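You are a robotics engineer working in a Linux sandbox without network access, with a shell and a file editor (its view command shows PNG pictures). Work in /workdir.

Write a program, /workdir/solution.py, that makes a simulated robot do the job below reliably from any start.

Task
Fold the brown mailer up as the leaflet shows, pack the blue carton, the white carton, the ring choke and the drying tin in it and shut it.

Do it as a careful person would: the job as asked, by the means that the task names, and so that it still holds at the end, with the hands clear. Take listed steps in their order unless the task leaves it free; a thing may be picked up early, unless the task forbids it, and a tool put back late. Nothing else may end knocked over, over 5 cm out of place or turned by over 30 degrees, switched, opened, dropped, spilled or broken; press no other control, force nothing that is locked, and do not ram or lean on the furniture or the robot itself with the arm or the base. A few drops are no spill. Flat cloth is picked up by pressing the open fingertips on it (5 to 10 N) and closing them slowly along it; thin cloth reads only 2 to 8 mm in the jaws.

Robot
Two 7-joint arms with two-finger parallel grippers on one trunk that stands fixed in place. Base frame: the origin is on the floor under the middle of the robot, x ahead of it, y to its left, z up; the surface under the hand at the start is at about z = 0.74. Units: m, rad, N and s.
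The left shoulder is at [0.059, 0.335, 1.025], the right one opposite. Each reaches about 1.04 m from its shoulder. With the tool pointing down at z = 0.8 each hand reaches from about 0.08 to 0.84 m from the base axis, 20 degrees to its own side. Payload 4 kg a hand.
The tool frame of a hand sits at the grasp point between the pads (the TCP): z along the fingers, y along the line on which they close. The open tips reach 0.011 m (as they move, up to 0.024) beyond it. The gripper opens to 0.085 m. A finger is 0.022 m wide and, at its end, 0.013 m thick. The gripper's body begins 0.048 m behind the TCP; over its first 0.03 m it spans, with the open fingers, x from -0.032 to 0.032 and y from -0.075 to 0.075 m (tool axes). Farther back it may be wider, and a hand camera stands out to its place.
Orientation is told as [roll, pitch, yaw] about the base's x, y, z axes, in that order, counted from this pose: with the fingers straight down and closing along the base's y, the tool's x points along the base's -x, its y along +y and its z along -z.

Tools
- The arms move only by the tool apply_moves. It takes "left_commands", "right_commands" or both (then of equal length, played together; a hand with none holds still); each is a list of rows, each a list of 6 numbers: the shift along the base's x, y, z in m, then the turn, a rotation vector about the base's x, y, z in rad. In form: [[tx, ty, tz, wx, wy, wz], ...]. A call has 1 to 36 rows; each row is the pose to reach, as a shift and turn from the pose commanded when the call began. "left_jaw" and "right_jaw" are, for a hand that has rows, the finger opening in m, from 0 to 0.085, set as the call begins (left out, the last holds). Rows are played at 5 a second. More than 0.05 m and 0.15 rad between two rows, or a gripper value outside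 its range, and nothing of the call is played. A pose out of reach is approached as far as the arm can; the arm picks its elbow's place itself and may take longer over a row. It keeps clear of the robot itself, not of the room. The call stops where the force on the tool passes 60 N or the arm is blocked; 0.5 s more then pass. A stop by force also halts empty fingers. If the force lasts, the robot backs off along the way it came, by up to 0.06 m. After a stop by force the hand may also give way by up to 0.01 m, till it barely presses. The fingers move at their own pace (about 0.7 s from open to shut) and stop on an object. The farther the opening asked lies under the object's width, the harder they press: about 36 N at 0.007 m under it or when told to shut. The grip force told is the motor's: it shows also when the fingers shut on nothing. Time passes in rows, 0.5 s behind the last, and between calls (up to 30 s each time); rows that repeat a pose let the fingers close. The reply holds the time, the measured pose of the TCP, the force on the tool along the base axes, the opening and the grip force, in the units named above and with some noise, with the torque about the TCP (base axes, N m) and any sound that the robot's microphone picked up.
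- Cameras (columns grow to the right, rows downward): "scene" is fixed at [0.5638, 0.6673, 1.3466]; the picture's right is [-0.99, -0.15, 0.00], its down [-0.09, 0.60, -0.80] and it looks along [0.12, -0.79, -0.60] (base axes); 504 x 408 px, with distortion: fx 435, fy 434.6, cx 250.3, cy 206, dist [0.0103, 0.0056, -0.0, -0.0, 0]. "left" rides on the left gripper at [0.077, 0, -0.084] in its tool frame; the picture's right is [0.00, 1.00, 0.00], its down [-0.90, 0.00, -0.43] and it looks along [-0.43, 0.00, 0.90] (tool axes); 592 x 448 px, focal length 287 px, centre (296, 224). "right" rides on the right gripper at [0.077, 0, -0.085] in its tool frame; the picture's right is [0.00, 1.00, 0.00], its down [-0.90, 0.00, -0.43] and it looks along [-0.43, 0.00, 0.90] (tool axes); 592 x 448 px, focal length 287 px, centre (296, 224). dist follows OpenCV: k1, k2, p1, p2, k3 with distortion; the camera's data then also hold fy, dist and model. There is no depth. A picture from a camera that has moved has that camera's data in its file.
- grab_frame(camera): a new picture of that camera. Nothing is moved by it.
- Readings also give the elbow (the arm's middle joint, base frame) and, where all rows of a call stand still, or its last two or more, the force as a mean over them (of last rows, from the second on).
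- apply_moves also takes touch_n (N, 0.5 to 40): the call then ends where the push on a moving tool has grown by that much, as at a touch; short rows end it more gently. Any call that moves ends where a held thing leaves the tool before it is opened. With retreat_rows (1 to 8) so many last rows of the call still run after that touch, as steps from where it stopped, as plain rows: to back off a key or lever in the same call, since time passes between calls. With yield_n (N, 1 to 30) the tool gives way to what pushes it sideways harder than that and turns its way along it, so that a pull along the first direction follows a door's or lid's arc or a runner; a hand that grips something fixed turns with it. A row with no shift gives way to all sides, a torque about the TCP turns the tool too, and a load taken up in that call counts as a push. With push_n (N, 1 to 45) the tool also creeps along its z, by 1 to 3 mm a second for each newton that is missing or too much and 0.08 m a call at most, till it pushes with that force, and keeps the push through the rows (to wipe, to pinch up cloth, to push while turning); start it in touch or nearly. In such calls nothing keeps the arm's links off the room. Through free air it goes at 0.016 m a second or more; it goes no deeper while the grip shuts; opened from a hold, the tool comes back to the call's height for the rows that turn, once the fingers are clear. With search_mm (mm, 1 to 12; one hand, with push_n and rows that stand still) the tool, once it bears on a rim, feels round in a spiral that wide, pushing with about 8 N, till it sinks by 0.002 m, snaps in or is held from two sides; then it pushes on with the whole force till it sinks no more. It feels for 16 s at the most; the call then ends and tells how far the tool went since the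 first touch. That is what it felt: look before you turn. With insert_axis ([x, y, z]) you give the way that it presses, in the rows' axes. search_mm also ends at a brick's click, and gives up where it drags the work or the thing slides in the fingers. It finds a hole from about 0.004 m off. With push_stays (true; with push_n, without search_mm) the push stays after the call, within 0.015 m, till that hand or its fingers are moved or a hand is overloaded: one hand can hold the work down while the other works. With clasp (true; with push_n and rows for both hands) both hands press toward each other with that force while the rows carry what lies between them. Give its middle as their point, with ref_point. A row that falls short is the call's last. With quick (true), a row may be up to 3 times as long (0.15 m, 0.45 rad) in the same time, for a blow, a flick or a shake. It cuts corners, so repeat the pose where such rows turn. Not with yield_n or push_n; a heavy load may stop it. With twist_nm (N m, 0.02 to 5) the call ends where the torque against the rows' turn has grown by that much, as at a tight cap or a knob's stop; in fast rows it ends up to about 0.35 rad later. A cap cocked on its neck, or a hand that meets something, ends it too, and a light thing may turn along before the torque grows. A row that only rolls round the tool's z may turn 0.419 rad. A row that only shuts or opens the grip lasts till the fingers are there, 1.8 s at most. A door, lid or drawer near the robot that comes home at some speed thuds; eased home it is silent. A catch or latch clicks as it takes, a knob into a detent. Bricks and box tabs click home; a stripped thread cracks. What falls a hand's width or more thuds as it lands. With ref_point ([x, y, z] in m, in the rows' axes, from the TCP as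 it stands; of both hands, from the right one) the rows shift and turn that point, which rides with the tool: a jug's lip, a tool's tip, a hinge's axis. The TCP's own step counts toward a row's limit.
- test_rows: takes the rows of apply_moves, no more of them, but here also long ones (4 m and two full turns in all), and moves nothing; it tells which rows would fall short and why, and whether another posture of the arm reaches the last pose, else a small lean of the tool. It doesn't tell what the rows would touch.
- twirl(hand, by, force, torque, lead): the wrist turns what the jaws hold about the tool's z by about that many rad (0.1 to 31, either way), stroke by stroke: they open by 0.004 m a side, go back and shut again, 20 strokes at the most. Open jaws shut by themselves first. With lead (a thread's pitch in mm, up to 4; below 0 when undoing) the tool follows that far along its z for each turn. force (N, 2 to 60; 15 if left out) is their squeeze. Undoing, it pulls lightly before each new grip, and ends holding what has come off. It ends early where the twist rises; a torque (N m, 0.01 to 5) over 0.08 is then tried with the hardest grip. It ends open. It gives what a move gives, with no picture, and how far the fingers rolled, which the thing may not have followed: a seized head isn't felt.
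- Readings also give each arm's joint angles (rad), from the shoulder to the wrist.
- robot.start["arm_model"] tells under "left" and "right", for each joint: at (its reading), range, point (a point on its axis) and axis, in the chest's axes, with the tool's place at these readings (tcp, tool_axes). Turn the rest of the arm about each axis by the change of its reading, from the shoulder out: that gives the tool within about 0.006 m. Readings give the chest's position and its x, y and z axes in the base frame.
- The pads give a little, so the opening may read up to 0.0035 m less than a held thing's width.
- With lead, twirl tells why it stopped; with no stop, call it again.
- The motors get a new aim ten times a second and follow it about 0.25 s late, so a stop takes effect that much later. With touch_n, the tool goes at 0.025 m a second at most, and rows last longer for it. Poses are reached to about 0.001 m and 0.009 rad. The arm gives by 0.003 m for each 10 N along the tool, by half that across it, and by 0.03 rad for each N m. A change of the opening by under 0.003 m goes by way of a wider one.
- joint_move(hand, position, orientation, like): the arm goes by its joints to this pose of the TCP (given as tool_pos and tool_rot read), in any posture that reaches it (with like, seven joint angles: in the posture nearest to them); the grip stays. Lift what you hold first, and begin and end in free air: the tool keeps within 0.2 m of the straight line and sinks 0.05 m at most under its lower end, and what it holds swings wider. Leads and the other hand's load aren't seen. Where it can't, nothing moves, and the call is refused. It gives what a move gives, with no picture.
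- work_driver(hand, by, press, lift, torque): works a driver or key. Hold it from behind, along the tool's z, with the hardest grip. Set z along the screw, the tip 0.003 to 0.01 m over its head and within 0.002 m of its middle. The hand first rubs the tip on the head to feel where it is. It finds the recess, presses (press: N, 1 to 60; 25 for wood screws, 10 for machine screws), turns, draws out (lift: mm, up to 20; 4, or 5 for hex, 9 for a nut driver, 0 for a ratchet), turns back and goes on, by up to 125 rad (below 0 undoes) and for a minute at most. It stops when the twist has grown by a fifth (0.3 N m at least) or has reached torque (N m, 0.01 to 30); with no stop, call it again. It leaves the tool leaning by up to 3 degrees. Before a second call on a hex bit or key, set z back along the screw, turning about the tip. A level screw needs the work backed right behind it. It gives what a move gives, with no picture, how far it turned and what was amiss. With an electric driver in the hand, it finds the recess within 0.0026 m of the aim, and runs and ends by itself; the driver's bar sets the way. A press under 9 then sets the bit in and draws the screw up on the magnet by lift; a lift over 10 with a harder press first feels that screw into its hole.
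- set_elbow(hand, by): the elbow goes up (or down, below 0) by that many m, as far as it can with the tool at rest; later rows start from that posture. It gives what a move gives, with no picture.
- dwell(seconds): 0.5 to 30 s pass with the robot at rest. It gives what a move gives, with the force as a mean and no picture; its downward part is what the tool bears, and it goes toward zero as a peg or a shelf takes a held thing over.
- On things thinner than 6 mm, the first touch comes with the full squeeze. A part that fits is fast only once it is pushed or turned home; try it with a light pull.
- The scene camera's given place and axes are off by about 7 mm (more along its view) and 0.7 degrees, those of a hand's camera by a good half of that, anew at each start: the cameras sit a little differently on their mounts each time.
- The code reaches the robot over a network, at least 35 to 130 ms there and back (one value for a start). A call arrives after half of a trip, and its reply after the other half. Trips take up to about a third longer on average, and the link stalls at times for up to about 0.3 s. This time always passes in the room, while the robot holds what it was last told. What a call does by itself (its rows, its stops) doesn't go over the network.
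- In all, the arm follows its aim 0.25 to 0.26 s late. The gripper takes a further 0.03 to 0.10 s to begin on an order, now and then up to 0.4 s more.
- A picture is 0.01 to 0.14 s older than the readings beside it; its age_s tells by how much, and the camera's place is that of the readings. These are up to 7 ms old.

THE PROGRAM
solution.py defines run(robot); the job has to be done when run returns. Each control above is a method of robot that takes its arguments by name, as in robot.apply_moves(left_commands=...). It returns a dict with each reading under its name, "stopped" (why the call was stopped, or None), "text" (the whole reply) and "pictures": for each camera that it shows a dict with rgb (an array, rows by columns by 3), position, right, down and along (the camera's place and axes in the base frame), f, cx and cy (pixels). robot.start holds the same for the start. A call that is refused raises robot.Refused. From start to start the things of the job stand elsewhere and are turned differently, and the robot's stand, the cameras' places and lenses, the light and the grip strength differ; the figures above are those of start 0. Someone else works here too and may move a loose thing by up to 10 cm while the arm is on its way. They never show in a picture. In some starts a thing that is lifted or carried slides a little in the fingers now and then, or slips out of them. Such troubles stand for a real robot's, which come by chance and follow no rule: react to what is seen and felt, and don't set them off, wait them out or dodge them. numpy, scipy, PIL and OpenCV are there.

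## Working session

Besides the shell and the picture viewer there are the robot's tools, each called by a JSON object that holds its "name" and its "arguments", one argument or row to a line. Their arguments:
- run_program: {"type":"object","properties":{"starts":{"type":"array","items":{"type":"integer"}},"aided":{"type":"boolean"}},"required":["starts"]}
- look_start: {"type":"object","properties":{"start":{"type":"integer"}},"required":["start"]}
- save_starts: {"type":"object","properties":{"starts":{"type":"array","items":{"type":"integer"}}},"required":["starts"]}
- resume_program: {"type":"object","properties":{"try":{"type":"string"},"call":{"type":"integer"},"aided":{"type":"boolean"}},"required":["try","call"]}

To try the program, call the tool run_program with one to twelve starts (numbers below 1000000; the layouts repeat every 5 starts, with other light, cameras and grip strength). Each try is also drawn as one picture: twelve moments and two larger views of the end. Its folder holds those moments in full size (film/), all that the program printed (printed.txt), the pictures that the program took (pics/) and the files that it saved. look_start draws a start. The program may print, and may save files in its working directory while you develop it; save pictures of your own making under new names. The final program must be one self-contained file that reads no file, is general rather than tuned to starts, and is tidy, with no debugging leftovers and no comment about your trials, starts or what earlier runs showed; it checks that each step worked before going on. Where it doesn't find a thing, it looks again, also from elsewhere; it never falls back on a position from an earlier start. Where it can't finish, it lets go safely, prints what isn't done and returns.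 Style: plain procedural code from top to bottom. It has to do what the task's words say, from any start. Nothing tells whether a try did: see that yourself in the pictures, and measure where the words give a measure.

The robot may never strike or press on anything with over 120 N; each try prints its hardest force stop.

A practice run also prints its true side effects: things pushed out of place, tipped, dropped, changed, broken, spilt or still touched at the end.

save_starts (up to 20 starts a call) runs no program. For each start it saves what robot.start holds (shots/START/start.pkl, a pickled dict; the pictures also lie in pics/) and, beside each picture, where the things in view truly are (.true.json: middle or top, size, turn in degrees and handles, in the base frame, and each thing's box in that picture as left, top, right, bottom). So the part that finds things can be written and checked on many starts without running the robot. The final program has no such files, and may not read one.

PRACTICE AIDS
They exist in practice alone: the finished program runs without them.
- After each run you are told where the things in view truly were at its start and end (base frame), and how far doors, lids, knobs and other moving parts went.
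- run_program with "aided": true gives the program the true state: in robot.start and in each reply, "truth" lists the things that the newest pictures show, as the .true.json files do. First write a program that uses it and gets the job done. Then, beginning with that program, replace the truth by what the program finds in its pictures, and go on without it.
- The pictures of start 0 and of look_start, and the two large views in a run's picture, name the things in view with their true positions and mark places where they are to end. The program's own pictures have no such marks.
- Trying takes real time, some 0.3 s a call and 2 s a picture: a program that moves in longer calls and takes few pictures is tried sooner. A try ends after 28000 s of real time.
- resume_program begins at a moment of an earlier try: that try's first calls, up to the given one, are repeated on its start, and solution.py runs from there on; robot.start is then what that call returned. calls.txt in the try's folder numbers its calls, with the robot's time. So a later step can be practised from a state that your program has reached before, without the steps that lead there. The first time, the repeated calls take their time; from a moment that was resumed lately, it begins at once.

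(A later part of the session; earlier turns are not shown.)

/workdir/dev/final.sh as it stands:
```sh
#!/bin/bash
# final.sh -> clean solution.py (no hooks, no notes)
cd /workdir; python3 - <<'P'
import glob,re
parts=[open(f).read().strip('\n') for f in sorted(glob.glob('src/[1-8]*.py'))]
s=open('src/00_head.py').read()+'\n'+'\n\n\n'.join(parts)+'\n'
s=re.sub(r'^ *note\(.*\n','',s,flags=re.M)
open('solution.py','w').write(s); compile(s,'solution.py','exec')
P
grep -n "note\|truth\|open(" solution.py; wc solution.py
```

{"name": "run_program", "arguments": {
  "starts": [94,95,96,97,98,99],
  "aided": true
}}

```text
start 94: the program ran to its end; ended at 948 s after 438 calls; force stops 0; side effects: none; picture: runs/055_start94/film.png
truly, at the start (base frame, m): brown mailer middle [0.623, -0.051, 0.741], turned -75.0 degrees; blue carton middle [0.657, -0.328, 0.751], turned -86.0 degrees; brown mailer inside top [0.627, -0.05, 0.743], turned -75.0 degrees; white carton middle [0.665, 0.294, 0.751], turned -85.0 degrees; ring choke middle [0.595, 0.332, 0.75], turned -82.0 degrees; drying tin middle [0.754, -0.322, 0.75], turned -123.0 degrees; brown mailer right front ear middle [0.572, -0.191, 0.741], turned to -0.0 degrees (shut 90.0, open 0.0); brown mailer left inner wall middle [0.572, 0.134, 0.741], turned to 0.0 degrees (shut 90.0, open 0.0); brown mailer front wall middle [0.538, -0.074, 0.741], turned to 0.0 degrees (shut 90.0, open 0.0); brown mailer left wall top middle [0.58, 0.103, 0.741], turned to 0.0 degrees (shut 90.0, open 0.0); brown mailer right outer wall middle [0.657, -0.174, 0.741], turned to -0.0 degrees (shut 90.0, open 0.0); brown mailer right wall top middle [0.666, -0.205, 0.741], turned to 0.0 degrees (shut 90.0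, open 0.0); brown mailer right inner wall middle [0.674, -0.235, 0.741], turned to 0.0 degrees (shut 90.0, open 0.0); brown mailer left outer wall middle [0.589, 0.072, 0.741], turned to -0.0 degrees (shut 90.0, open 0.0); brown mailer left front ear middle [0.507, 0.043, 0.741], turned to -0.0 degrees (shut 90.0, open 0.0); brown mailer left back ear middle [0.674, 0.089, 0.741], turned to 0.0 degrees (shut 90.0, open 0.0)
truly, at the end (base frame, m): brown mailer right wall top middle [0.552, -0.1, 0.799], turned to 93.7 degrees (shut 90.0, open 0.0); brown mailer left wall top middle [0.553, 0.09, 0.799], turned to 93.4 degrees (shut 90.0, open 0.0); brown mailer right outer wall middle [0.552, -0.104, 0.771], turned to 89.5 degrees (shut 90.0, open 0.0); brown mailer left outer wall middle [0.553, 0.093, 0.771], turned to 89.5 degrees (shut 90.0, open 0.0); brown mailer right lid wing middle [0.552, -0.093, 0.776], turned to 89.1 degrees (shut 90.0, open 0.0); brown mailer right inner wall middle [0.552, -0.097, 0.771], turned to 85.6 degrees (shut 90.0, open 0.0); brown mailer left lid wing middle [0.553, 0.081, 0.776], turned to 91.8 degrees (shut 90.0, open 0.0); brown mailer lid middle [0.553, -0.005, 0.797], turned to 91.0 degrees (shut 90.0, open 0.0); brown mailer back wall middle [0.611, -0.006, 0.771], turned to 91.3 degrees (shut 90.0, open 0.0); brown mailer tuck flap middle [0.496, -0.005, 0.769], turned to 88.6 degrees (shut 90.0, open 0.0); brown mailer front wall middle [0.492, -0.005, 0.77], turned to 87.8 degrees (shut 90.0, open 0.0)
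truly, parts that move: brown mailer right front ear turns from 90 (shut) to 0 (open) degrees: -0 at the start, -0 to 158.8 on the way, 89.5 at the end; brown mailer left inner wall turns from 90 (shut) to 0 (open) degrees: 0 at the start, 0 to 99.6 on the way, 85.9 at the end; brown mailer front wall turns from 90 (shut) to 0 (open) degrees: 0 at the start, -3.9 to 124.8 on the way, 87.8 at the end; brown mailer left wall top turns from 90 (shut) to 0 (open) degrees: 0 at the start, -0.2 to 98.7 on the way, 93.4 at the end; brown mailer right outer wall turns from 90 (shut) to 0 (open) degrees: -0 at the start, -0 to 90.5 on the way, 89.5 at the end; brown mailer right wall top turns from 90 (shut) to 0 (open) degrees: 0 at the start, 0 to 99 on the way, 93.7 at the end; brown mailer right inner wall turns from 90 (shut) to 0 (open) degrees: 0 at the start, 0 to 109.5 on the way, 85.6 at the end; brown mailer left outer wall turns from 90 (shut) to 0 (open) degrees: -0 at the start, -0 to 90.5 on the way, 89.5 at the end
Trying to pack the ring choke: (stood).
Trying to pack the drying tin: (stood).
The mailer is folded, packed and shut.

start 95: the program ran to its end; ended at 942 s after 441 calls; force stops 0; side effects: none; picture: runs/055_start95/film.png
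truly, at the start (base frame, m): brown mailer middle [0.61, -0.041, 0.741], turned -94.0 degrees; blue carton middle [0.639, -0.344, 0.751], turned -59.0 degrees; brown mailer inside top [0.614, -0.042, 0.743], turned -94.0 degrees; white carton middle [0.7, 0.284, 0.751], turned -94.0 degrees; ring choke middle [0.54, 0.218, 0.75], turned -106.0 degrees; drying tin middle [0.724, -0.274, 0.75], turned -81.0 degrees; brown mailer left front ear middle [0.532, 0.086, 0.741], turned to -0.0 degrees (shut 90.0, open 0.0); brown mailer left inner wall middle [0.623, 0.15, 0.741], turned to 0.0 degrees (shut 90.0, open 0.0); brown mailer left wall top middle [0.621, 0.118, 0.741], turned to 0.0 degrees (shut 90.0, open 0.0); brown mailer right front ear middle [0.514, -0.156, 0.741], turned to -0.0 degrees (shut 90.0, open 0.0); brown mailer right inner wall middle [0.596, -0.233, 0.741], turned to 0.0 degrees (shut 90.0, open 0.0); brown mailer left outer wall middle [0.619, 0.086, 0.741], turned to -0.0 degrees (shut 90.0, open 0.0); brown mailer right wall top middle [0.598, -0.201, 0.741], turned to 0.0 degrees (shut 90.0, open 0.0); brown mailer right outer wall middle [0.6, -0.169, 0.741], turned to -0.0 degrees (shut 90.0, open 0.0); brown mailer front wall middle [0.522, -0.035, 0.741], turned to 0.0 degrees (shut 90.0, open 0.0); brown mailer left back ear middle [0.705, 0.073, 0.741], turned to 0.0 degrees (shut 90.0, open 0.0)
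truly, at the end (base frame, m): brown mailer right wall top middle [0.551, -0.102, 0.799], turned to 93.0 degrees (shut 90.0, open 0.0); brown mailer left wall top middle [0.559, 0.088, 0.799], turned to 92.6 degrees (shut 90.0, open 0.0); brown mailer right outer wall middle [0.551, -0.105, 0.771], turned to 89.5 degrees (shut 90.0, open 0.0); brown mailer left outer wall middle [0.56, 0.091, 0.771], turned to 89.5 degrees (shut 90.0, open 0.0); brown mailer right lid wing middle [0.552, -0.094, 0.776], turned to 88.9 degrees (shut 90.0, open 0.0); brown mailer right inner wall middle [0.552, -0.098, 0.771], turned to 86.3 degrees (shut 90.0, open 0.0); brown mailer left lid wing middle [0.559, 0.08, 0.776], turned to 88.9 degrees (shut 90.0, open 0.0); brown mailer lid middle [0.556, -0.007, 0.797], turned to 91.0 degrees (shut 90.0, open 0.0); brown mailer back wall middle [0.614, -0.009, 0.771], turned to 91.3 degrees (shut 90.0, open 0.0); brown mailer tuck flap middle [0.499, -0.005, 0.769], turned to 88.5 degrees (shut 90.0, open 0.0); brown mailer front wall middle [0.495, -0.004, 0.77], turned to 87.6 degrees (shut 90.0, open 0.0)
truly, parts that move: brown mailer left front ear turns from 90 (shut) to 0 (open) degrees: -0 at the start, -0 to 156 on the way, 89.5 at the end; brown mailer left inner wall turns from 90 (shut) to 0 (open) degrees: 0 at the start, 0 to 108.3 on the way, 86.7 at the end; brown mailer left wall top turns from 90 (shut) to 0 (open) degrees: 0 at the start, -0.1 to 98.6 on the way, 92.6 at the end; brown mailer right front ear turns from 90 (shut) to 0 (open) degrees: -0 at the start, -0 to 158.9 on the way, 89.5 at the end; brown mailer right inner wall turns from 90 (shut) to 0 (open) degrees: 0 at the start, 0 to 109.2 on the way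, 86.3 at the end; brown mailer left outer wall turns from 90 (shut) to 0 (open) degrees: -0 at the start, -0 to 90.5 on the way, 89.5 at the end; brown mailer right wall top turns from 90 (shut) to 0 (open) degrees: 0 at the start, -0.1 to 98.8 on the way, 93 at the end; brown mailer right outer wall turns from 90 (shut) to 0 (open) degrees: -0 at the start, -0 to 90.5 on the way, 89.5 at the end
Trying to pack the ring choke: (stood).
Trying to pack the ring choke: the ring choke slipped out of the fingers.
Trying to pack the drying tin: (stood).
The mailer is folded, packed and shut.

start 96: the program ran to its end; ended at 993 s after 463 calls; force stops 0; side effects: none; picture: runs/055_start96/film.png
truly, at the start (base frame, m): brown mailer middle [0.608, -0.044, 0.741], turned -81.0 degrees; blue carton middle [0.582, -0.362, 0.751], turned -110.0 degrees; brown mailer inside top [0.612, -0.043, 0.743], turned -81.0 degrees; white carton middle [0.77, 0.188, 0.751], turned -76.0 degrees; ring choke middle [0.558, 0.285, 0.75], turned -83.0 degrees; drying tin middle [0.794, -0.294, 0.75], turned -68.0 degrees; brown mailer left inner wall middle [0.576, 0.145, 0.741], turned to 0.0 degrees (shut 90.0, open 0.0); brown mailer left wall top middle [0.582, 0.114, 0.741], turned to 0.0 degrees (shut 90.0, open 0.0); brown mailer right front ear middle [0.542, -0.177, 0.741], turned to -0.0 degrees (shut 90.0, open 0.0); brown mailer left front ear middle [0.502, 0.061, 0.741], turned to -0.0 degrees (shut 90.0, open 0.0); brown mailer left outer wall middle [0.587, 0.082, 0.741], turned to -0.0 degrees (shut 90.0, open 0.0); brown mailer right outer wall middle [0.629, -0.169, 0.741], turned to -0.0 degrees (shut 90.0, open 0.0); brown mailer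 right wall top middle [0.634, -0.201, 0.741], turned to 0.0 degrees (shut 90.0, open 0.0); brown mailer right inner wall middle [0.64, -0.233, 0.741], turned to 0.0 degrees (shut 90.0, open 0.0); brown mailer front wall middle [0.521, -0.058, 0.741], turned to 0.0 degrees (shut 90.0, open 0.0); brown mailer left back ear middle [0.673, 0.09, 0.741], turned to 0.0 degrees (shut 90.0, open 0.0)
truly, at the end (base frame, m): brown mailer right wall top middle [0.557, -0.101, 0.799], turned to 92.9 degrees (shut 90.0, open 0.0); brown mailer left wall top middle [0.563, 0.089, 0.799], turned to 91.6 degrees (shut 90.0, open 0.0); brown mailer left outer wall middle [0.563, 0.093, 0.771], turned to 89.5 degrees (shut 90.0, open 0.0); brown mailer right outer wall middle [0.557, -0.104, 0.771], turned to 89.5 degrees (shut 90.0, open 0.0); brown mailer right lid wing middle [0.557, -0.093, 0.776], turned to 88.9 degrees (shut 90.0, open 0.0); brown mailer left lid wing middle [0.563, 0.081, 0.776], turned to 89.8 degrees (shut 90.0, open 0.0); brown mailer right inner wall middle [0.557, -0.097, 0.771], turned to 86.3 degrees (shut 90.0, open 0.0); brown mailer lid middle [0.56, -0.006, 0.797], turned to 91.0 degrees (shut 90.0, open 0.0); brown mailer back wall middle [0.618, -0.008, 0.771], turned to 91.3 degrees (shut 90.0, open 0.0); brown mailer tuck flap middle [0.503, -0.004, 0.769], turned to 88.5 degrees (shut 90.0, open 0.0); brown mailer front wall middle [0.5, -0.004, 0.77], turned to 87.2 degrees (shut 90.0, open 0.0)
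truly, parts that move: brown mailer left inner wall turns from 90 (shut) to 0 (open) degrees: 0 at the start, 0 to 108.3 on the way, 87.7 at the end; brown mailer left wall top turns from 90 (shut) to 0 (open) degrees: 0 at the start, -0.2 to 98.8 on the way, 91.6 at the end; brown mailer right front ear turns from 90 (shut) to 0 (open) degrees: -0 at the start, -0 to 161.2 on the way, 89.5 at the end; brown mailer left front ear turns from 90 (shut) to 0 (open) degrees: -0 at the start, -0 to 159.2 on the way, 89.6 at the end; brown mailer left outer wall turns from 90 (shut) to 0 (open) degrees: -0 at the start, -0.1 to 90.5 on the way, 89.5 at the end; brown mailer right outer wall turns from 90 (shut) to 0 (open) degrees: -0 at the start, -0.1 to 90.5 on the way, 89.5 at the end; brown mailer right wall top turns from 90 (shut) to 0 (open) degrees: 0 at the start, 0 to 99 on the way, 92.9 at the end; brown mailer right inner wall turns from 90 (shut) to 0 (open) degrees: 0 at the start, 0 to 105.3 on the way, 86.3 at the end
Trying to pack the ring choke: (stood).
Trying to pack the drying tin: (stood).
The mailer is folded, packed and shut.

start 97: the program ran to its end; ended at 1007 s after 476 calls; force stops 0; side effects: none; picture: runs/055_start97/film.png
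truly, at the start (base frame, m): brown mailer middle [0.602, 0.003, 0.741], turned -96.0 degrees; blue carton middle [0.609, -0.319, 0.751], turned -85.0 degrees; brown mailer inside top [0.606, 0.002, 0.743], turned -96.0 degrees; white carton middle [0.649, 0.289, 0.751], turned -58.0 degrees; ring choke middle [0.727, 0.217, 0.75], turned -57.0 degrees; drying tin middle [0.731, -0.298, 0.75], turned -84.0 degrees; brown mailer right inner wall middle [0.581, -0.188, 0.741], turned to 0.0 degrees (shut 90.0, open 0.0); brown mailer right front ear middle [0.503, -0.108, 0.741], turned to -0.0 degrees (shut 90.0, open 0.0); brown mailer right wall top middle [0.585, -0.156, 0.741], turned to 0.0 degrees (shut 90.0, open 0.0); brown mailer right outer wall middle [0.588, -0.124, 0.741], turned to -0.0 degrees (shut 90.0, open 0.0); brown mailer right back ear middle [0.675, -0.127, 0.741], turned to 0.0 degrees (shut 90.0, open 0.0); brown mailer front wall middle [0.515, 0.012, 0.741], turned to 0.0 degrees (shut 90.0, open 0.0); brown mailer left front ear middle [0.529, 0.133, 0.741], turned to -0.0 degrees (shut 90.0, open 0.0); brown mailer back wall middle [0.69, -0.007, 0.741], turned to -0.0 degrees (shut 90.0, open 0.0); brown mailer right lid wing middle [0.765, -0.124, 0.741], turned to 0.0 degrees (shut 90.0, open 0.0); brown mailer left wall top middle [0.62, 0.162, 0.741], turned to 0.0 degrees (shut 90.0, open 0.0)
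truly, at the end (base frame, m): brown mailer left wall top middle [0.558, 0.096, 0.799], turned to 93.4 degrees (shut 90.0, open 0.0); brown mailer right wall top middle [0.559, -0.094, 0.799], turned to 92.8 degrees (shut 90.0, open 0.0); brown mailer left outer wall middle [0.558, 0.099, 0.771], turned to 89.5 degrees (shut 90.0, open 0.0); brown mailer right outer wall middle [0.559, -0.098, 0.771], turned to 89.5 degrees (shut 90.0, open 0.0); brown mailer left lid wing middle [0.558, 0.088, 0.776], turned to 90.0 degrees (shut 90.0, open 0.0); brown mailer right lid wing middle [0.558, -0.087, 0.776], turned to 88.9 degrees (shut 90.0, open 0.0); brown mailer left inner wall middle [0.558, 0.092, 0.771], turned to 85.9 degrees (shut 90.0, open 0.0); brown mailer right inner wall middle [0.559, -0.091, 0.771], turned to 86.5 degrees (shut 90.0, open 0.0); brown mailer lid middle [0.559, 0.001, 0.797], turned to 91.0 degrees (shut 90.0, open 0.0); brown mailer back wall middle [0.617, 0.001, 0.771], turned to 91.3 degrees (shut 90.0, open 0.0); brown mailer tuck flap middle [0.502, 0.001, 0.769], turned to 88.5 degrees (shut 90.0, open 0.0); brown mailer front wall middle [0.498, 0.001, 0.77], turned to 87.4 degrees (shut 90.0, open 0.0)
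truly, parts that move: brown mailer right inner wall turns from 90 (shut) to 0 (open) degrees: 0 at the start, 0 to 109 on the way, 86.5 at the end; brown mailer right front ear turns from 90 (shut) to 0 (open) degrees: -0 at the start, -0 to 160.1 on the way, 89.5 at the end; brown mailer right wall top turns from 90 (shut) to 0 (open) degrees: 0 at the start, -0.1 to 98.9 on the way, 92.8 at the end; brown mailer right outer wall turns from 90 (shut) to 0 (open) degrees: -0 at the start, -0 to 90.5 on the way, 89.5 at the end; brown mailer right back ear turns from 90 (shut) to 0 (open) degrees: 0 at the start, -1.1 to 152 on the way, 89.5 at the end; brown mailer front wall turns from 90 (shut) to 0 (open) degrees: 0 at the start, -3.6 to 124 on the way, 87.4 at the end; brown mailer left front ear turns from 90 (shut) to 0 (open) degrees: -0 at the start, -0 to 160 on the way, 89.6 at the end; brown mailer back wall turns from 90 (shut) to 0 (open) degrees: -0 at the start, -0.7 to 136.5 on the way, 91.3 at the end
Trying to pack the ring choke: (stood).
Trying to pack the ring choke: the ring choke slipped out of the fingers.
Trying to pack the drying tin: (stood).
Trying to pack the drying tin: the drying tin does not lie as it did.
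Trying to pack the drying tin: the drying tin does not lie as it did.
The mailer is folded, packed and shut.

start 98: the program ran to its end; ended at 938 s after 439 calls; force stops 0; side effects: none; picture: runs/055_start98/film.png
truly, at the start (base frame, m): brown mailer middle [0.608, 0.032, 0.741], turned -82.0 degrees; blue carton middle [0.524, -0.219, 0.751], turned -78.0 degrees; brown mailer inside top [0.612, 0.033, 0.743], turned -82.0 degrees; white carton middle [0.835, 0.248, 0.751], turned -58.0 degrees; ring choke middle [0.612, 0.37, 0.75], turned -106.0 degrees; drying tin middle [0.772, -0.231, 0.75], turned -69.0 degrees; brown mailer left front ear middle [0.505, 0.14, 0.741], turned to -0.0 degrees (shut 90.0, open 0.0); brown mailer left inner wall middle [0.582, 0.222, 0.741], turned to 0.0 degrees (shut 90.0, open 0.0); brown mailer left wall top middle [0.586, 0.191, 0.741], turned to 0.0 degrees (shut 90.0, open 0.0); brown mailer left outer wall middle [0.59, 0.159, 0.741], turned to -0.0 degrees (shut 90.0, open 0.0); brown mailer left back ear middle [0.677, 0.164, 0.741], turned to 0.0 degrees (shut 90.0, open 0.0); brown mailer right front ear middle [0.538, -0.099, 0.741], turned to -0.0 degrees (shut 90.0, open 0.0); brown mailer front wall middle [0.521, 0.02, 0.741], turned to 0.0 degrees (shut 90.0, open 0.0); brown mailer right inner wall middle [0.634, -0.158, 0.741], turned to 0.0 degrees (shut 90.0, open 0.0); brown mailer right wall top middle [0.629, -0.126, 0.741], turned to 0.0 degrees (shut 90.0, open 0.0); brown mailer right outer wall middle [0.625, -0.094, 0.741], turned to -0.0 degrees (shut 90.0, open 0.0)
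truly, at the end (base frame, m): brown mailer left wall top middle [0.547, 0.103, 0.799], turned to 92.9 degrees (shut 90.0, open 0.0); brown mailer right wall top middle [0.545, -0.087, 0.799], turned to 92.3 degrees (shut 90.0, open 0.0); brown mailer left outer wall middle [0.547, 0.106, 0.771], turned to 89.5 degrees (shut 90.0, open 0.0); brown mailer right outer wall middle [0.545, -0.091, 0.771], turned to 89.5 degrees (shut 90.0, open 0.0); brown mailer left lid wing middle [0.547, 0.095, 0.776], turned to 88.9 degrees (shut 90.0, open 0.0); brown mailer right lid wing middle [0.545, -0.08, 0.776], turned to 88.9 degrees (shut 90.0, open 0.0); brown mailer right inner wall middle [0.545, -0.084, 0.771], turned to 86.9 degrees (shut 90.0, open 0.0); brown mailer lid middle [0.546, 0.008, 0.797], turned to 91.0 degrees (shut 90.0, open 0.0); brown mailer back wall middle [0.604, 0.007, 0.771], turned to 91.3 degrees (shut 90.0, open 0.0); brown mailer tuck flap middle [0.489, 0.009, 0.769], turned to 88.6 degrees (shut 90.0, open 0.0); brown mailer front wall middle [0.486, 0.009, 0.77], turned to 87.6 degrees (shut 90.0, open 0.0)
truly, parts that move: brown mailer left front ear turns from 90 (shut) to 0 (open) degrees: -0 at the start, -0 to 156.7 on the way, 89.5 at the end; brown mailer left inner wall turns from 90 (shut) to 0 (open) degrees: 0 at the start, 0 to 109.7 on the way, 86.4 at the end; brown mailer left wall top turns from 90 (shut) to 0 (open) degrees: 0 at the start, -0.1 to 98.6 on the way, 92.9 at the end; brown mailer left outer wall turns from 90 (shut) to 0 (open) degrees: -0 at the start, -0.1 to 90.4 on the way, 89.5 at the end; brown mailer left back ear turns from 90 (shut) to 0 (open) degrees: 0 at the start, -5.4 to 150.7 on the way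, 89.5 at the end; brown mailer right front ear turns from 90 (shut) to 0 (open) degrees: -0 at the start, -0 to 157 on the way, 89.5 at the end; brown mailer front wall turns from 90 (shut) to 0 (open) degrees: 0 at the start, -3.7 to 123.5 on the way, 87.6 at the end; brown mailer right inner wall turns from 90 (shut) to 0 (open) degrees: 0 at the start, 0 to 109.8 on the way, 86.9 at the end
Trying to pack the ring choke: (stood).
Trying to pack the drying tin: (stood).
The mailer is folded, packed and shut.

start 99: the program ran to its end; ended at 922 s after 434 calls; force stops 0; side effects: none; picture: runs/055_start99/film.png
truly, at the start (base frame, m): brown mailer middle [0.623, -0.051, 0.741], turned -75.0 degrees; blue carton middle [0.657, -0.328, 0.751], turned -86.0 degrees; brown mailer inside top [0.627, -0.05, 0.743], turned -75.0 degrees; white carton middle [0.665, 0.294, 0.751], turned -85.0 degrees; ring choke middle [0.595, 0.332, 0.75], turned -82.0 degrees; drying tin middle [0.754, -0.322, 0.75], turned -123.0 degrees; brown mailer left inner wall middle [0.572, 0.134, 0.741], turned to 0.0 degrees (shut 90.0, open 0.0); brown mailer left wall top middle [0.58, 0.103, 0.741], turned to 0.0 degrees (shut 90.0, open 0.0); brown mailer left outer wall middle [0.589, 0.072, 0.741], turned to -0.0 degrees (shut 90.0, open 0.0); brown mailer left front ear middle [0.507, 0.043, 0.741], turned to -0.0 degrees (shut 90.0, open 0.0); brown mailer right front ear middle [0.572, -0.191, 0.741], turned to -0.0 degrees (shut 90.0, open 0.0); brown mailer left back ear middle [0.674, 0.089, 0.741], turned to 0.0 degrees (shut 90.0, open 0.0); brown mailer front wall middle [0.538, -0.074, 0.741], turned to 0.0 degrees (shut 90.0, open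 0.0); brown mailer right outer wall middle [0.657, -0.174, 0.741], turned to -0.0 degrees (shut 90.0, open 0.0); brown mailer right wall top middle [0.666, -0.205, 0.741], turned to 0.0 degrees (shut 90.0, open 0.0); brown mailer right inner wall middle [0.674, -0.235, 0.741], turned to 0.0 degrees (shut 90.0, open 0.0)
truly, at the end (base frame, m): brown mailer right wall top middle [0.554, -0.099, 0.799], turned to 92.6 degrees (shut 90.0, open 0.0); brown mailer left wall top middle [0.554, 0.091, 0.799], turned to 93.0 degrees (shut 90.0, open 0.0); brown mailer right outer wall middle [0.554, -0.103, 0.771], turned to 89.5 degrees (shut 90.0, open 0.0); brown mailer left outer wall middle [0.554, 0.095, 0.771], turned to 89.5 degrees (shut 90.0, open 0.0); brown mailer right lid wing middle [0.554, -0.091, 0.776], turned to 88.9 degrees (shut 90.0, open 0.0); brown mailer left lid wing middle [0.554, 0.083, 0.776], turned to 89.6 degrees (shut 90.0, open 0.0); brown mailer left inner wall middle [0.554, 0.087, 0.771], turned to 86.3 degrees (shut 90.0, open 0.0); brown mailer lid middle [0.554, -0.004, 0.797], turned to 91.0 degrees (shut 90.0, open 0.0); brown mailer back wall middle [0.612, -0.004, 0.771], turned to 91.3 degrees (shut 90.0, open 0.0); brown mailer tuck flap middle [0.497, -0.004, 0.769], turned to 88.5 degrees (shut 90.0, open 0.0); brown mailer front wall middle [0.494, -0.004, 0.77], turned to 87.7 degrees (shut 90.0, open 0.0)
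truly, parts that move: brown mailer left inner wall turns from 90 (shut) to 0 (open) degrees: 0 at the start, 0 to 108.4 on the way, 86.3 at the end; brown mailer left wall top turns from 90 (shut) to 0 (open) degrees: 0 at the start, -0.1 to 98.7 on the way, 93 at the end; brown mailer left outer wall turns from 90 (shut) to 0 (open) degrees: -0 at the start, -0 to 90.4 on the way, 89.5 at the end; brown mailer left front ear turns from 90 (shut) to 0 (open) degrees: -0 at the start, -0 to 158.3 on the way, 89.5 at the end; brown mailer right front ear turns from 90 (shut) to 0 (open) degrees: -0 at the start, -0 to 157.7 on the way, 89.5 at the end; brown mailer left back ear turns from 90 (shut) to 0 (open) degrees: 0 at the start, -1.8 to 152.6 on the way, 89.5 at the end; brown mailer front wall turns from 90 (shut) to 0 (open) degrees: 0 at the start, -3.5 to 120.4 on the way, 87.7 at the end; brown mailer right outer wall turns from 90 (shut) to 0 (open) degrees: -0 at the start, -0 to 90.5 on the way, 89.5 at the end
Trying to pack the ring choke: (stood).
Trying to pack the drying tin: (stood).
The mailer is folded, packed and shut.
```

```bash
cd /workdir && cp clean_047.py solution.py; for s in 94 95 96 97 98 99; do echo == $s; grep "DROP\|Trying\|PACKED\|blocked\|leant" runs/055_start$s/log.txt | grep -v "PACKED.*carton" | cut -c1-130; done
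```

```text
== 94
DROP stand ring choke [38, 245, 19] yaw 50.0 tilt 96
Trying to pack the ring choke: (stood).
PACKED ring choke [-18.0, 1.0] 15 (40, 40, 20) true [-19, 1, 13] yaw 98.0 tilt 0
DROP stand drying tin [42, -227, 17] yaw 144.0 tilt 90
Trying to pack the drying tin: (stood).
PACKED drying tin [27.0, 1.0] 1 (34, 20, 34) true [27, 1, 20] yaw -180.0 tilt 90
== 95
DROP stand ring choke [27, 242, 20] yaw 59.0 tilt 95
Trying to pack the ring choke: (stood).
Trying to pack the ring choke: the ring choke slipped out of the fingers.
PACKED ring choke [-17.0, 2.0] 30 (40, 40, 20) true [-18, 0, 14] yaw -36.0 tilt 180
DROP stand drying tin [45, -226, 18] yaw 130.0 tilt 90
Trying to pack the drying tin: (stood).
PACKED drying tin [29.0, -1.0] 32 (34, 34, 20) true [26, 0, 14] yaw -147.0 tilt 0
== 96
DROP stand ring choke [37, 242, 19] yaw 51.0 tilt 96
Trying to pack the ring choke: (stood).
PACKED ring choke [-19.0, -2.0] 15 (40, 40, 20) true [-20, -1, 13] yaw 115.0 tilt 0
DROP stand drying tin [39, -229, 17] yaw 147.0 tilt 90
Trying to pack the drying tin: (stood).
PACKED drying tin [29.0, -0.0] 23 (34, 34, 20) true [28, -1, 13] yaw -156.0 tilt 0
== 97
DROP stand ring choke [29, 229, 19] yaw 66.0 tilt 96
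Trying to pack the ring choke: (stood).
Trying to pack the ring choke: the ring choke slipped out of the fingers.
PACKED ring choke [-16.0, 1.0] 49 (40, 40, 20) true [-17, 1, 13] yaw 38.0 tilt 180
DROP stand drying tin [38, -234, 17] yaw 148.0 tilt 90
Trying to pack the drying tin: (stood).
Trying to pack the drying tin: the drying tin does not lie as it did.
Trying to pack the drying tin: the drying tin does not lie as it did.
PACKED drying tin [24.0, 0.0] -1 (34, 20, 34) true [24, 1, 20] yaw -180.0 tilt 90
== 98
DROP stand ring choke [44, 227, 19] yaw 49.0 tilt 95
Trying to pack the ring choke: (stood).
PACKED ring choke [-17.0, -2.0] 16 (40, 40, 20) true [-17, -1, 13] yaw -2.0 tilt 0
   !341 apply_moves stopped in row 4 (right hand): the arm was blocked (upper arm on something outside); the commanded pose is now
   !342 set_elbow  right hand out of reach, approached as far as the arm can: row 1 the right upper arm leant on something, up to 
DROP stand drying tin [-14, -333, 10] yaw 179.0 tilt 0
Trying to pack the drying tin: (stood).
PACKED drying tin [29.0, -0.0] 14 (34, 34, 20) true [27, 0, 13] yaw -165.0 tilt 0
== 99
DROP stand ring choke [38, 236, 18] yaw 51.0 tilt 92
Trying to pack the ring choke: (stood).
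PACKED ring choke [-19.0, -1.0] 15 (40, 40, 20) true [-18, 1, 12] yaw 77.0 tilt 0
DROP stand drying tin [43, -229, 16] yaw 131.0 tilt 90
Trying to pack the drying tin: (stood).
PACKED drying tin [29.0, 1.0] 119 (34, 34, 20) true [28, 1, 12] yaw 121.0 tilt 0
```

```bash
cd /workdir; cat src/20_mailer.py src/30_seeing.py | grep -v "^ *note("
```

```text
# -------------------------------------------------------------- the mailer
# KNOWN holds the mailer's place, the angles of its creases (0 is flat), the table's
# height and the errors of the hand cameras' mounts, all as last measured.

LID = 114.5             # from the lid's crease to the tuck's crease
FRONT_HINGE = (-59, 0, 1.5)
BACK_HINGE = (59, 0, 1.5)
ENDS = {-1: 'front', 1: 'back'}
CREASES = ['front wall', 'back wall', 'lid', 'tuck'] + [
    f'{hand} {part}' for hand in HAND.values()
    for part in ('front ear', 'back ear', 'outer wall', 'wall top', 'inner wall', 'wing')]


def mailer_frame(known=KNOWN):
    return shift(known['x'], known['y'], known['table']) @ turn('z', known['yaw'])


# A panel's frame lies on its crease: x runs across the panel, y along the crease and z into the box.

def wall_frame(end, angle):
    return turn('z', 90 - 90 * end) @ shift(59, 0, 1.5) @ turn('y', -angle)


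def ear_frame(end, side, wall, angle):
    return wall_frame(end, wall) @ turn('z', 90 * side * end) @ shift(95, 0, 0) @ turn('y', -angle)


def side_frame(side, angle):
    return turn('z', 90 * side) @ shift(98.4, 0, 1.5) @ turn('y', -angle)


def lid_frame(angle, wall=89):
    return wall_frame(1, wall) @ shift(57.5, 0, 0) @ turn('y', -angle)


def wing_frame(side, angle, lid):
    return lid @ turn('z', 90 * side) @ shift(87, 0, 0) @ turn('y', -angle)


def mailer_panels(known):
    """The corners of each panel of the 3 mm card, in the base frame."""
    def both(*half):
        return [(x, y * sign) for x, y in half for sign in (1, -1)]

    lid = lid_frame(known['lid'], known['back wall'])
    panels = [(shift(0, 0, 1.5), both((-59, 98.4), (59, 98.4))),
              (wall_frame(-1, known['front wall']), both((0, 95), (58, 95))),
              (wall_frame(1, known['back wall']), both((0, 95), (57.5, 95))),
              (lid, both((0, 87), (LID, 87))),
              (lid @ shift(LID, 0, 0) @ turn('y', -known['tuck']), both((0, 82.5), (34, 82.5), (46, 76), (52.5, 64)))]
    for side, hand in HAND.items():
        outer = side_frame(side, known[f'{hand} outer wall'])
        top = outer @ shift(57.9, 0, 0) @ turn('y', -known[f'{hand} wall top'])
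        inner = top @ shift(6.7, 0, 0) @ turn('y', -known[f'{hand} inner wall'])
        wing = (0, 1.5), (18, 9.5), (28.5, 19.5), (41, 36.5), (49, 50.5), (49, 90.5), (0, 108)
        panels += [(outer, both((0, 60.5), (57.9, 60.5))), (top, both((0, 58), (6.7, 56.5))),
                   (inner, both((0, 56.5), (56.8, 53))),
                   (wing_frame(side, known[f'{hand} wing'], lid), [(x, -side * y) for x, y in wing])]
        for end, name in ENDS.items():
            ear = (0, 3), (54, 3), (55, 39.7), (30, 54), (0, 56)
            frame = ear_frame(end, side, known[f'{name} wall'], known[f'{hand} {name} ear'])
            panels.append((frame, [(x, -side * end * y) for x, y in ear]))
    place = mailer_frame(known)
    return [carried(place @ frame, [(x, y, z) for x, y in outline for z in (-1.5, 1.5)]) for frame, outline in panels]
# ------------------------------------------------------------------ seeing

SURVEY_POSTURE = [-0.49, 0.29, -0.84, 1.58, 0.35, 1.08, 2.72]
WATCH_POSTURE = [-0.53, 0.73, -0.48, 1.51, -0.42, 1.11, 1.93]
MOUNT_ERRORS = {'right': 3, 'down': 3, 'along': 6, 'pitch': 0.4, 'pan': 0.4, 'roll': 0.4}


def take_view(side):
    """A picture of a hand's camera, as warmth (red against blue) and light, both relative to the mat."""
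    picture = order('grab_frame', camera=HAND[side])['pictures'][HAND[side]]
    pose = shift(*1000 * np.array(picture['position']))
    pose[:3, :3] = np.column_stack([picture['right'], picture['down'], picture['along']])
    colour = np.log(cv2.GaussianBlur(np.float32(picture['rgb']), (0, 0), 0.7) + 4)
    view = {'side': side, 'pose': pose, 'f': picture['f'], 'centre': np.array([picture['cx'], picture['cy']]) - 0.5}
    warmth, light = colour[..., 0] - colour[..., 2], colour.mean(axis=2)
    if side not in STATE['mat']:
        grid = [(x, side * y, KNOWN['table']) for x in range(510, 800, 10) for y in range(150, 500, 10)]
        on_table = sampled(np.dstack([warmth, light]), project(view, np.array(grid)))
        on_table = on_table[on_table[:, 1] > np.nanpercentile(on_table[:, 1], 80) - 0.5]
        STATE['mat'][side] = np.median(on_table[on_table[:, 0] < np.percentile(on_table[:, 0], 15) + 0.1], axis=0)
    view['warmth'], view['light'] = warmth - STATE['mat'][side][0], light - STATE['mat'][side][1]
    view['card'] = card_mask(view)
    return view


def camera_pose(view, known=KNOWN):
    right, down, along, pitch, pan, roll = (known[view['side'], name] for name in MOUNT_ERRORS)
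    return view['pose'] @ shift(right, down, along) @ turn('x', pitch) @ turn('y', pan) @ turn('z', roll)


def project(view, points, known=KNOWN):
    local = carried(np.linalg.inv(camera_pose(view, known)), points)
    return view['centre'] + view['f'] * local[:, :2] / np.maximum(local[:, 2:], 20)


def sampled(image, pixels):
    """The image's values at the pixels; NaN outside it."""
    pixels = np.float32(pixels)[None]
    return cv2.remap(np.float32(image), pixels[..., 0], pixels[..., 1], cv2.INTER_NEAREST, borderValue=(np.nan,) * 4)[0]


def silhouette(view, solids, known=KNOWN):
    """The part of the picture that these convex solids cover."""
    image = np.zeros(view['light'].shape, np.uint8)
    pixels = np.int32(np.round(16 * project(view, np.vstack(solids), known)))
    for corners in np.split(pixels, np.cumsum([len(solid) for solid in solids])[:-1]):
        cv2.fillConvexPoly(image, cv2.convexHull(corners), 1, shift=4)
    return image


def fit_solids(views, masks, solids_of, guess, spread, scales):
    """Adjust the numbers named in spread till the solids cover, in each view, what its mask shows.

    A mask is 1 on the thing, 0 beside it and NaN where something may hide it.  spread tells how
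    far each number may be from the guess; scales are the sizes of blur, from coarse to fine.
    """
    def errors(values):
        known = {**guess, **dict(zip(spread, values))}
        solids = solids_of(known)
        return [np.nan_to_num(silhouette(view, solids, known) - mask) for view, mask in zip(views, masks)]

    def blurred(values, scale):
        small = [cv2.resize(e, None, fx=1 / scale, fy=1 / scale, interpolation=cv2.INTER_AREA) for e in errors(values)]
        return np.concatenate([cv2.GaussianBlur(image, (0, 0), 1).ravel() for image in small])

    start, width = np.array([guess[name] for name in spread], float), np.array(list(spread.values()), float)
    values = start.copy()
    for scale in scales:
        error = blurred(values, scale)
        probes = np.minimum(width / 2, scale / 2)
        slope = np.column_stack([blurred(values + probe, scale) - blurred(values - probe, scale) for probe in np.diag(probes)]) / (2 * probes)
        weighted = slope.T * (4 / (1 + (error / 0.3) ** 2))
        values -= np.linalg.solve(weighted @ slope + np.diag(width ** -2), weighted @ error + (values - start) / width ** 2)
    return {**guess, **dict(zip(spread, values))}


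def card_mask(view):
    mask = np.clip((view['warmth'] - 0.2) / 0.25, 0, 1)
    fingers = view['light'] < -1
    fingers[:250] &= view['warmth'][:250] < 0.4
    mask[cv2.dilate(cv2.morphologyEx(np.uint8(fingers), cv2.MORPH_OPEN, np.ones((5, 5))), np.ones((11, 11))) > 0] = np.nan
    return mask


def watch_pose(side):
    """From here a hand's camera sees the whole mailer, and the hand is clear of it."""
    return mailer_frame() @ tips((10, side * 240, 175), side, out=40, spin=90)


def survey_pose(side):
    """From here a hand's camera sees its half of the table."""
    return flat_pose(545, side * 270, 0) @ tips((0, 0, 310), side, back=18)


def far_pose(side):
    """From here a hand's camera looks down on the far part of the table."""
    return flat_pose(730, side * 280, 0) @ tips((0, 0, 210), side, back=25, spin=180)


def views_from(pose_of, posture=None, jaw=None):
    """A view from each hand at pose_of(side), with the arms' joints near this posture."""
    why = move({side: [pose_of(side)] for side in HAND}, jaws=jaw and dict.fromkeys(HAND, jaw), rest=2)
    for side in HAND:
        if posture and (why or np.abs(reading(side, 'joint angles') - posture).max() > 0.35):
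            take_posture(side, pose_of(side), posture)
            wait(0.5)
    return [take_view(side) for side in HAND]


def misfit(views, known):
    """Which part of the pixels along the mailer's outline, as known, disagrees with the views."""
    errors = []
    for view in views:
        model = silhouette(view, mailer_panels(known), known)
        outline = cv2.morphologyEx(model, cv2.MORPH_GRADIENT, np.ones((17, 17))) > 0
        errors += [np.abs(model - view['card'])[outline & np.isfinite(view['card'])]]
    errors = np.concatenate(errors)
    return errors.mean() if len(errors) > 2000 else 1


def wrong_pixels(views, known):
    return sum(np.nansum(np.abs(silhouette(view, mailer_panels(known), known) - view['card'])) for view in views)


def fit_mailer(views, guess, spread, scales=(16, 16, 8, 8, 4, 4, 2, 2)):
    masks = [view['card'] for view in views]
    return fit_solids(views, masks, mailer_panels, guess, {'x': 40, 'y': 40, 'yaw': 20, **spread}, scales)


def search_mailer(views):
    """Find the mailer in these views, starting from one rough guess after another; tell whether it was found."""
    for x, y, yaw in [(0, 0, 0), (0, 0, 30), (0, 0, -30), (90, 0, 0), (0, 90, 0), (0, -90, 0), (0, 0, 60), (0, 0, -60)]:
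        guess = {**KNOWN, 'x': KNOWN['x'] + x, 'y': KNOWN['y'] + y, 'yaw': KNOWN['yaw'] + yaw}
        found = fit_mailer(views, guess, {'x': 100, 'y': 100, 'yaw': 40}, (48, 48, 48, 32, 32, 32, 16, 16, 8, 8, 4))
        if misfit(views, found) < 0.3 and 470 < found['x'] < 800 and abs(found['y']) < 250:
            KNOWN.update(found)
            return True
    return False


def measure_mailer(views, expected):
    """Fit the mailer to the views.  A crease that was just folded may stand at any angle up to the expected one."""
    spread = {name: 8 if name in expected or name.endswith(('front wall', 'back wall')) else 3
              for name in CREASES if name in expected or (KNOWN[name] and name not in STATE['locked'])}
    known = fit_mailer(views, {**KNOWN, **expected}, {}, (16, 8, 4))
    groups = [tuple(expected)] if 'tuck' in expected else [(name,) for name in expected]
    for _ in range(2):
        for names in groups:
            angles = itertools.product(*(range(0, int(expected[name]) + 1, 10) for name in names))
            trials = [known] + [{**known, **dict(zip(names, values))} for values in angles]
            known = min(trials, key=lambda trial: wrong_pixels(views, trial) + 300 * (trial is not known))
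        known = fit_mailer(views, known, spread)
    return known


def look_at_mailer(expected):
    """Measure where the mailer lies and how its creases stand; look from higher up if it is not where it was."""
    for _ in range(3):
        views = views_from(watch_pose, WATCH_POSTURE)
        known = measure_mailer(views, expected)
        if misfit(views, known) < 0.2:
            KNOWN.update(known)
            return views
        KNOWN.update({name: known[name] for name in expected})
        search_mailer(views_from(survey_pose, SURVEY_POSTURE))
    raise Trouble('the mailer cannot be made out')


def find_edge(views):
    """Where the mat ends toward the robot: there the warmth of the room gives way to that of the mat."""
    xs = np.arange(400, 560, 0.5)
    edges = []
    for view in views:
        lines = np.array([sampled(view['warmth'], project(view, [(x, view['side'] * y, KNOWN['table']) for x in xs])) for y in range(60, 400, 6)])
        profile = np.ma.median(np.ma.masked_where(~(lines < 0.4), lines), axis=0).filled(np.nan)
        edges.append(xs[4 + np.nan_to_num(profile[:-8] - profile[8:]).argmax()])
    return np.median(edges) - 2
```

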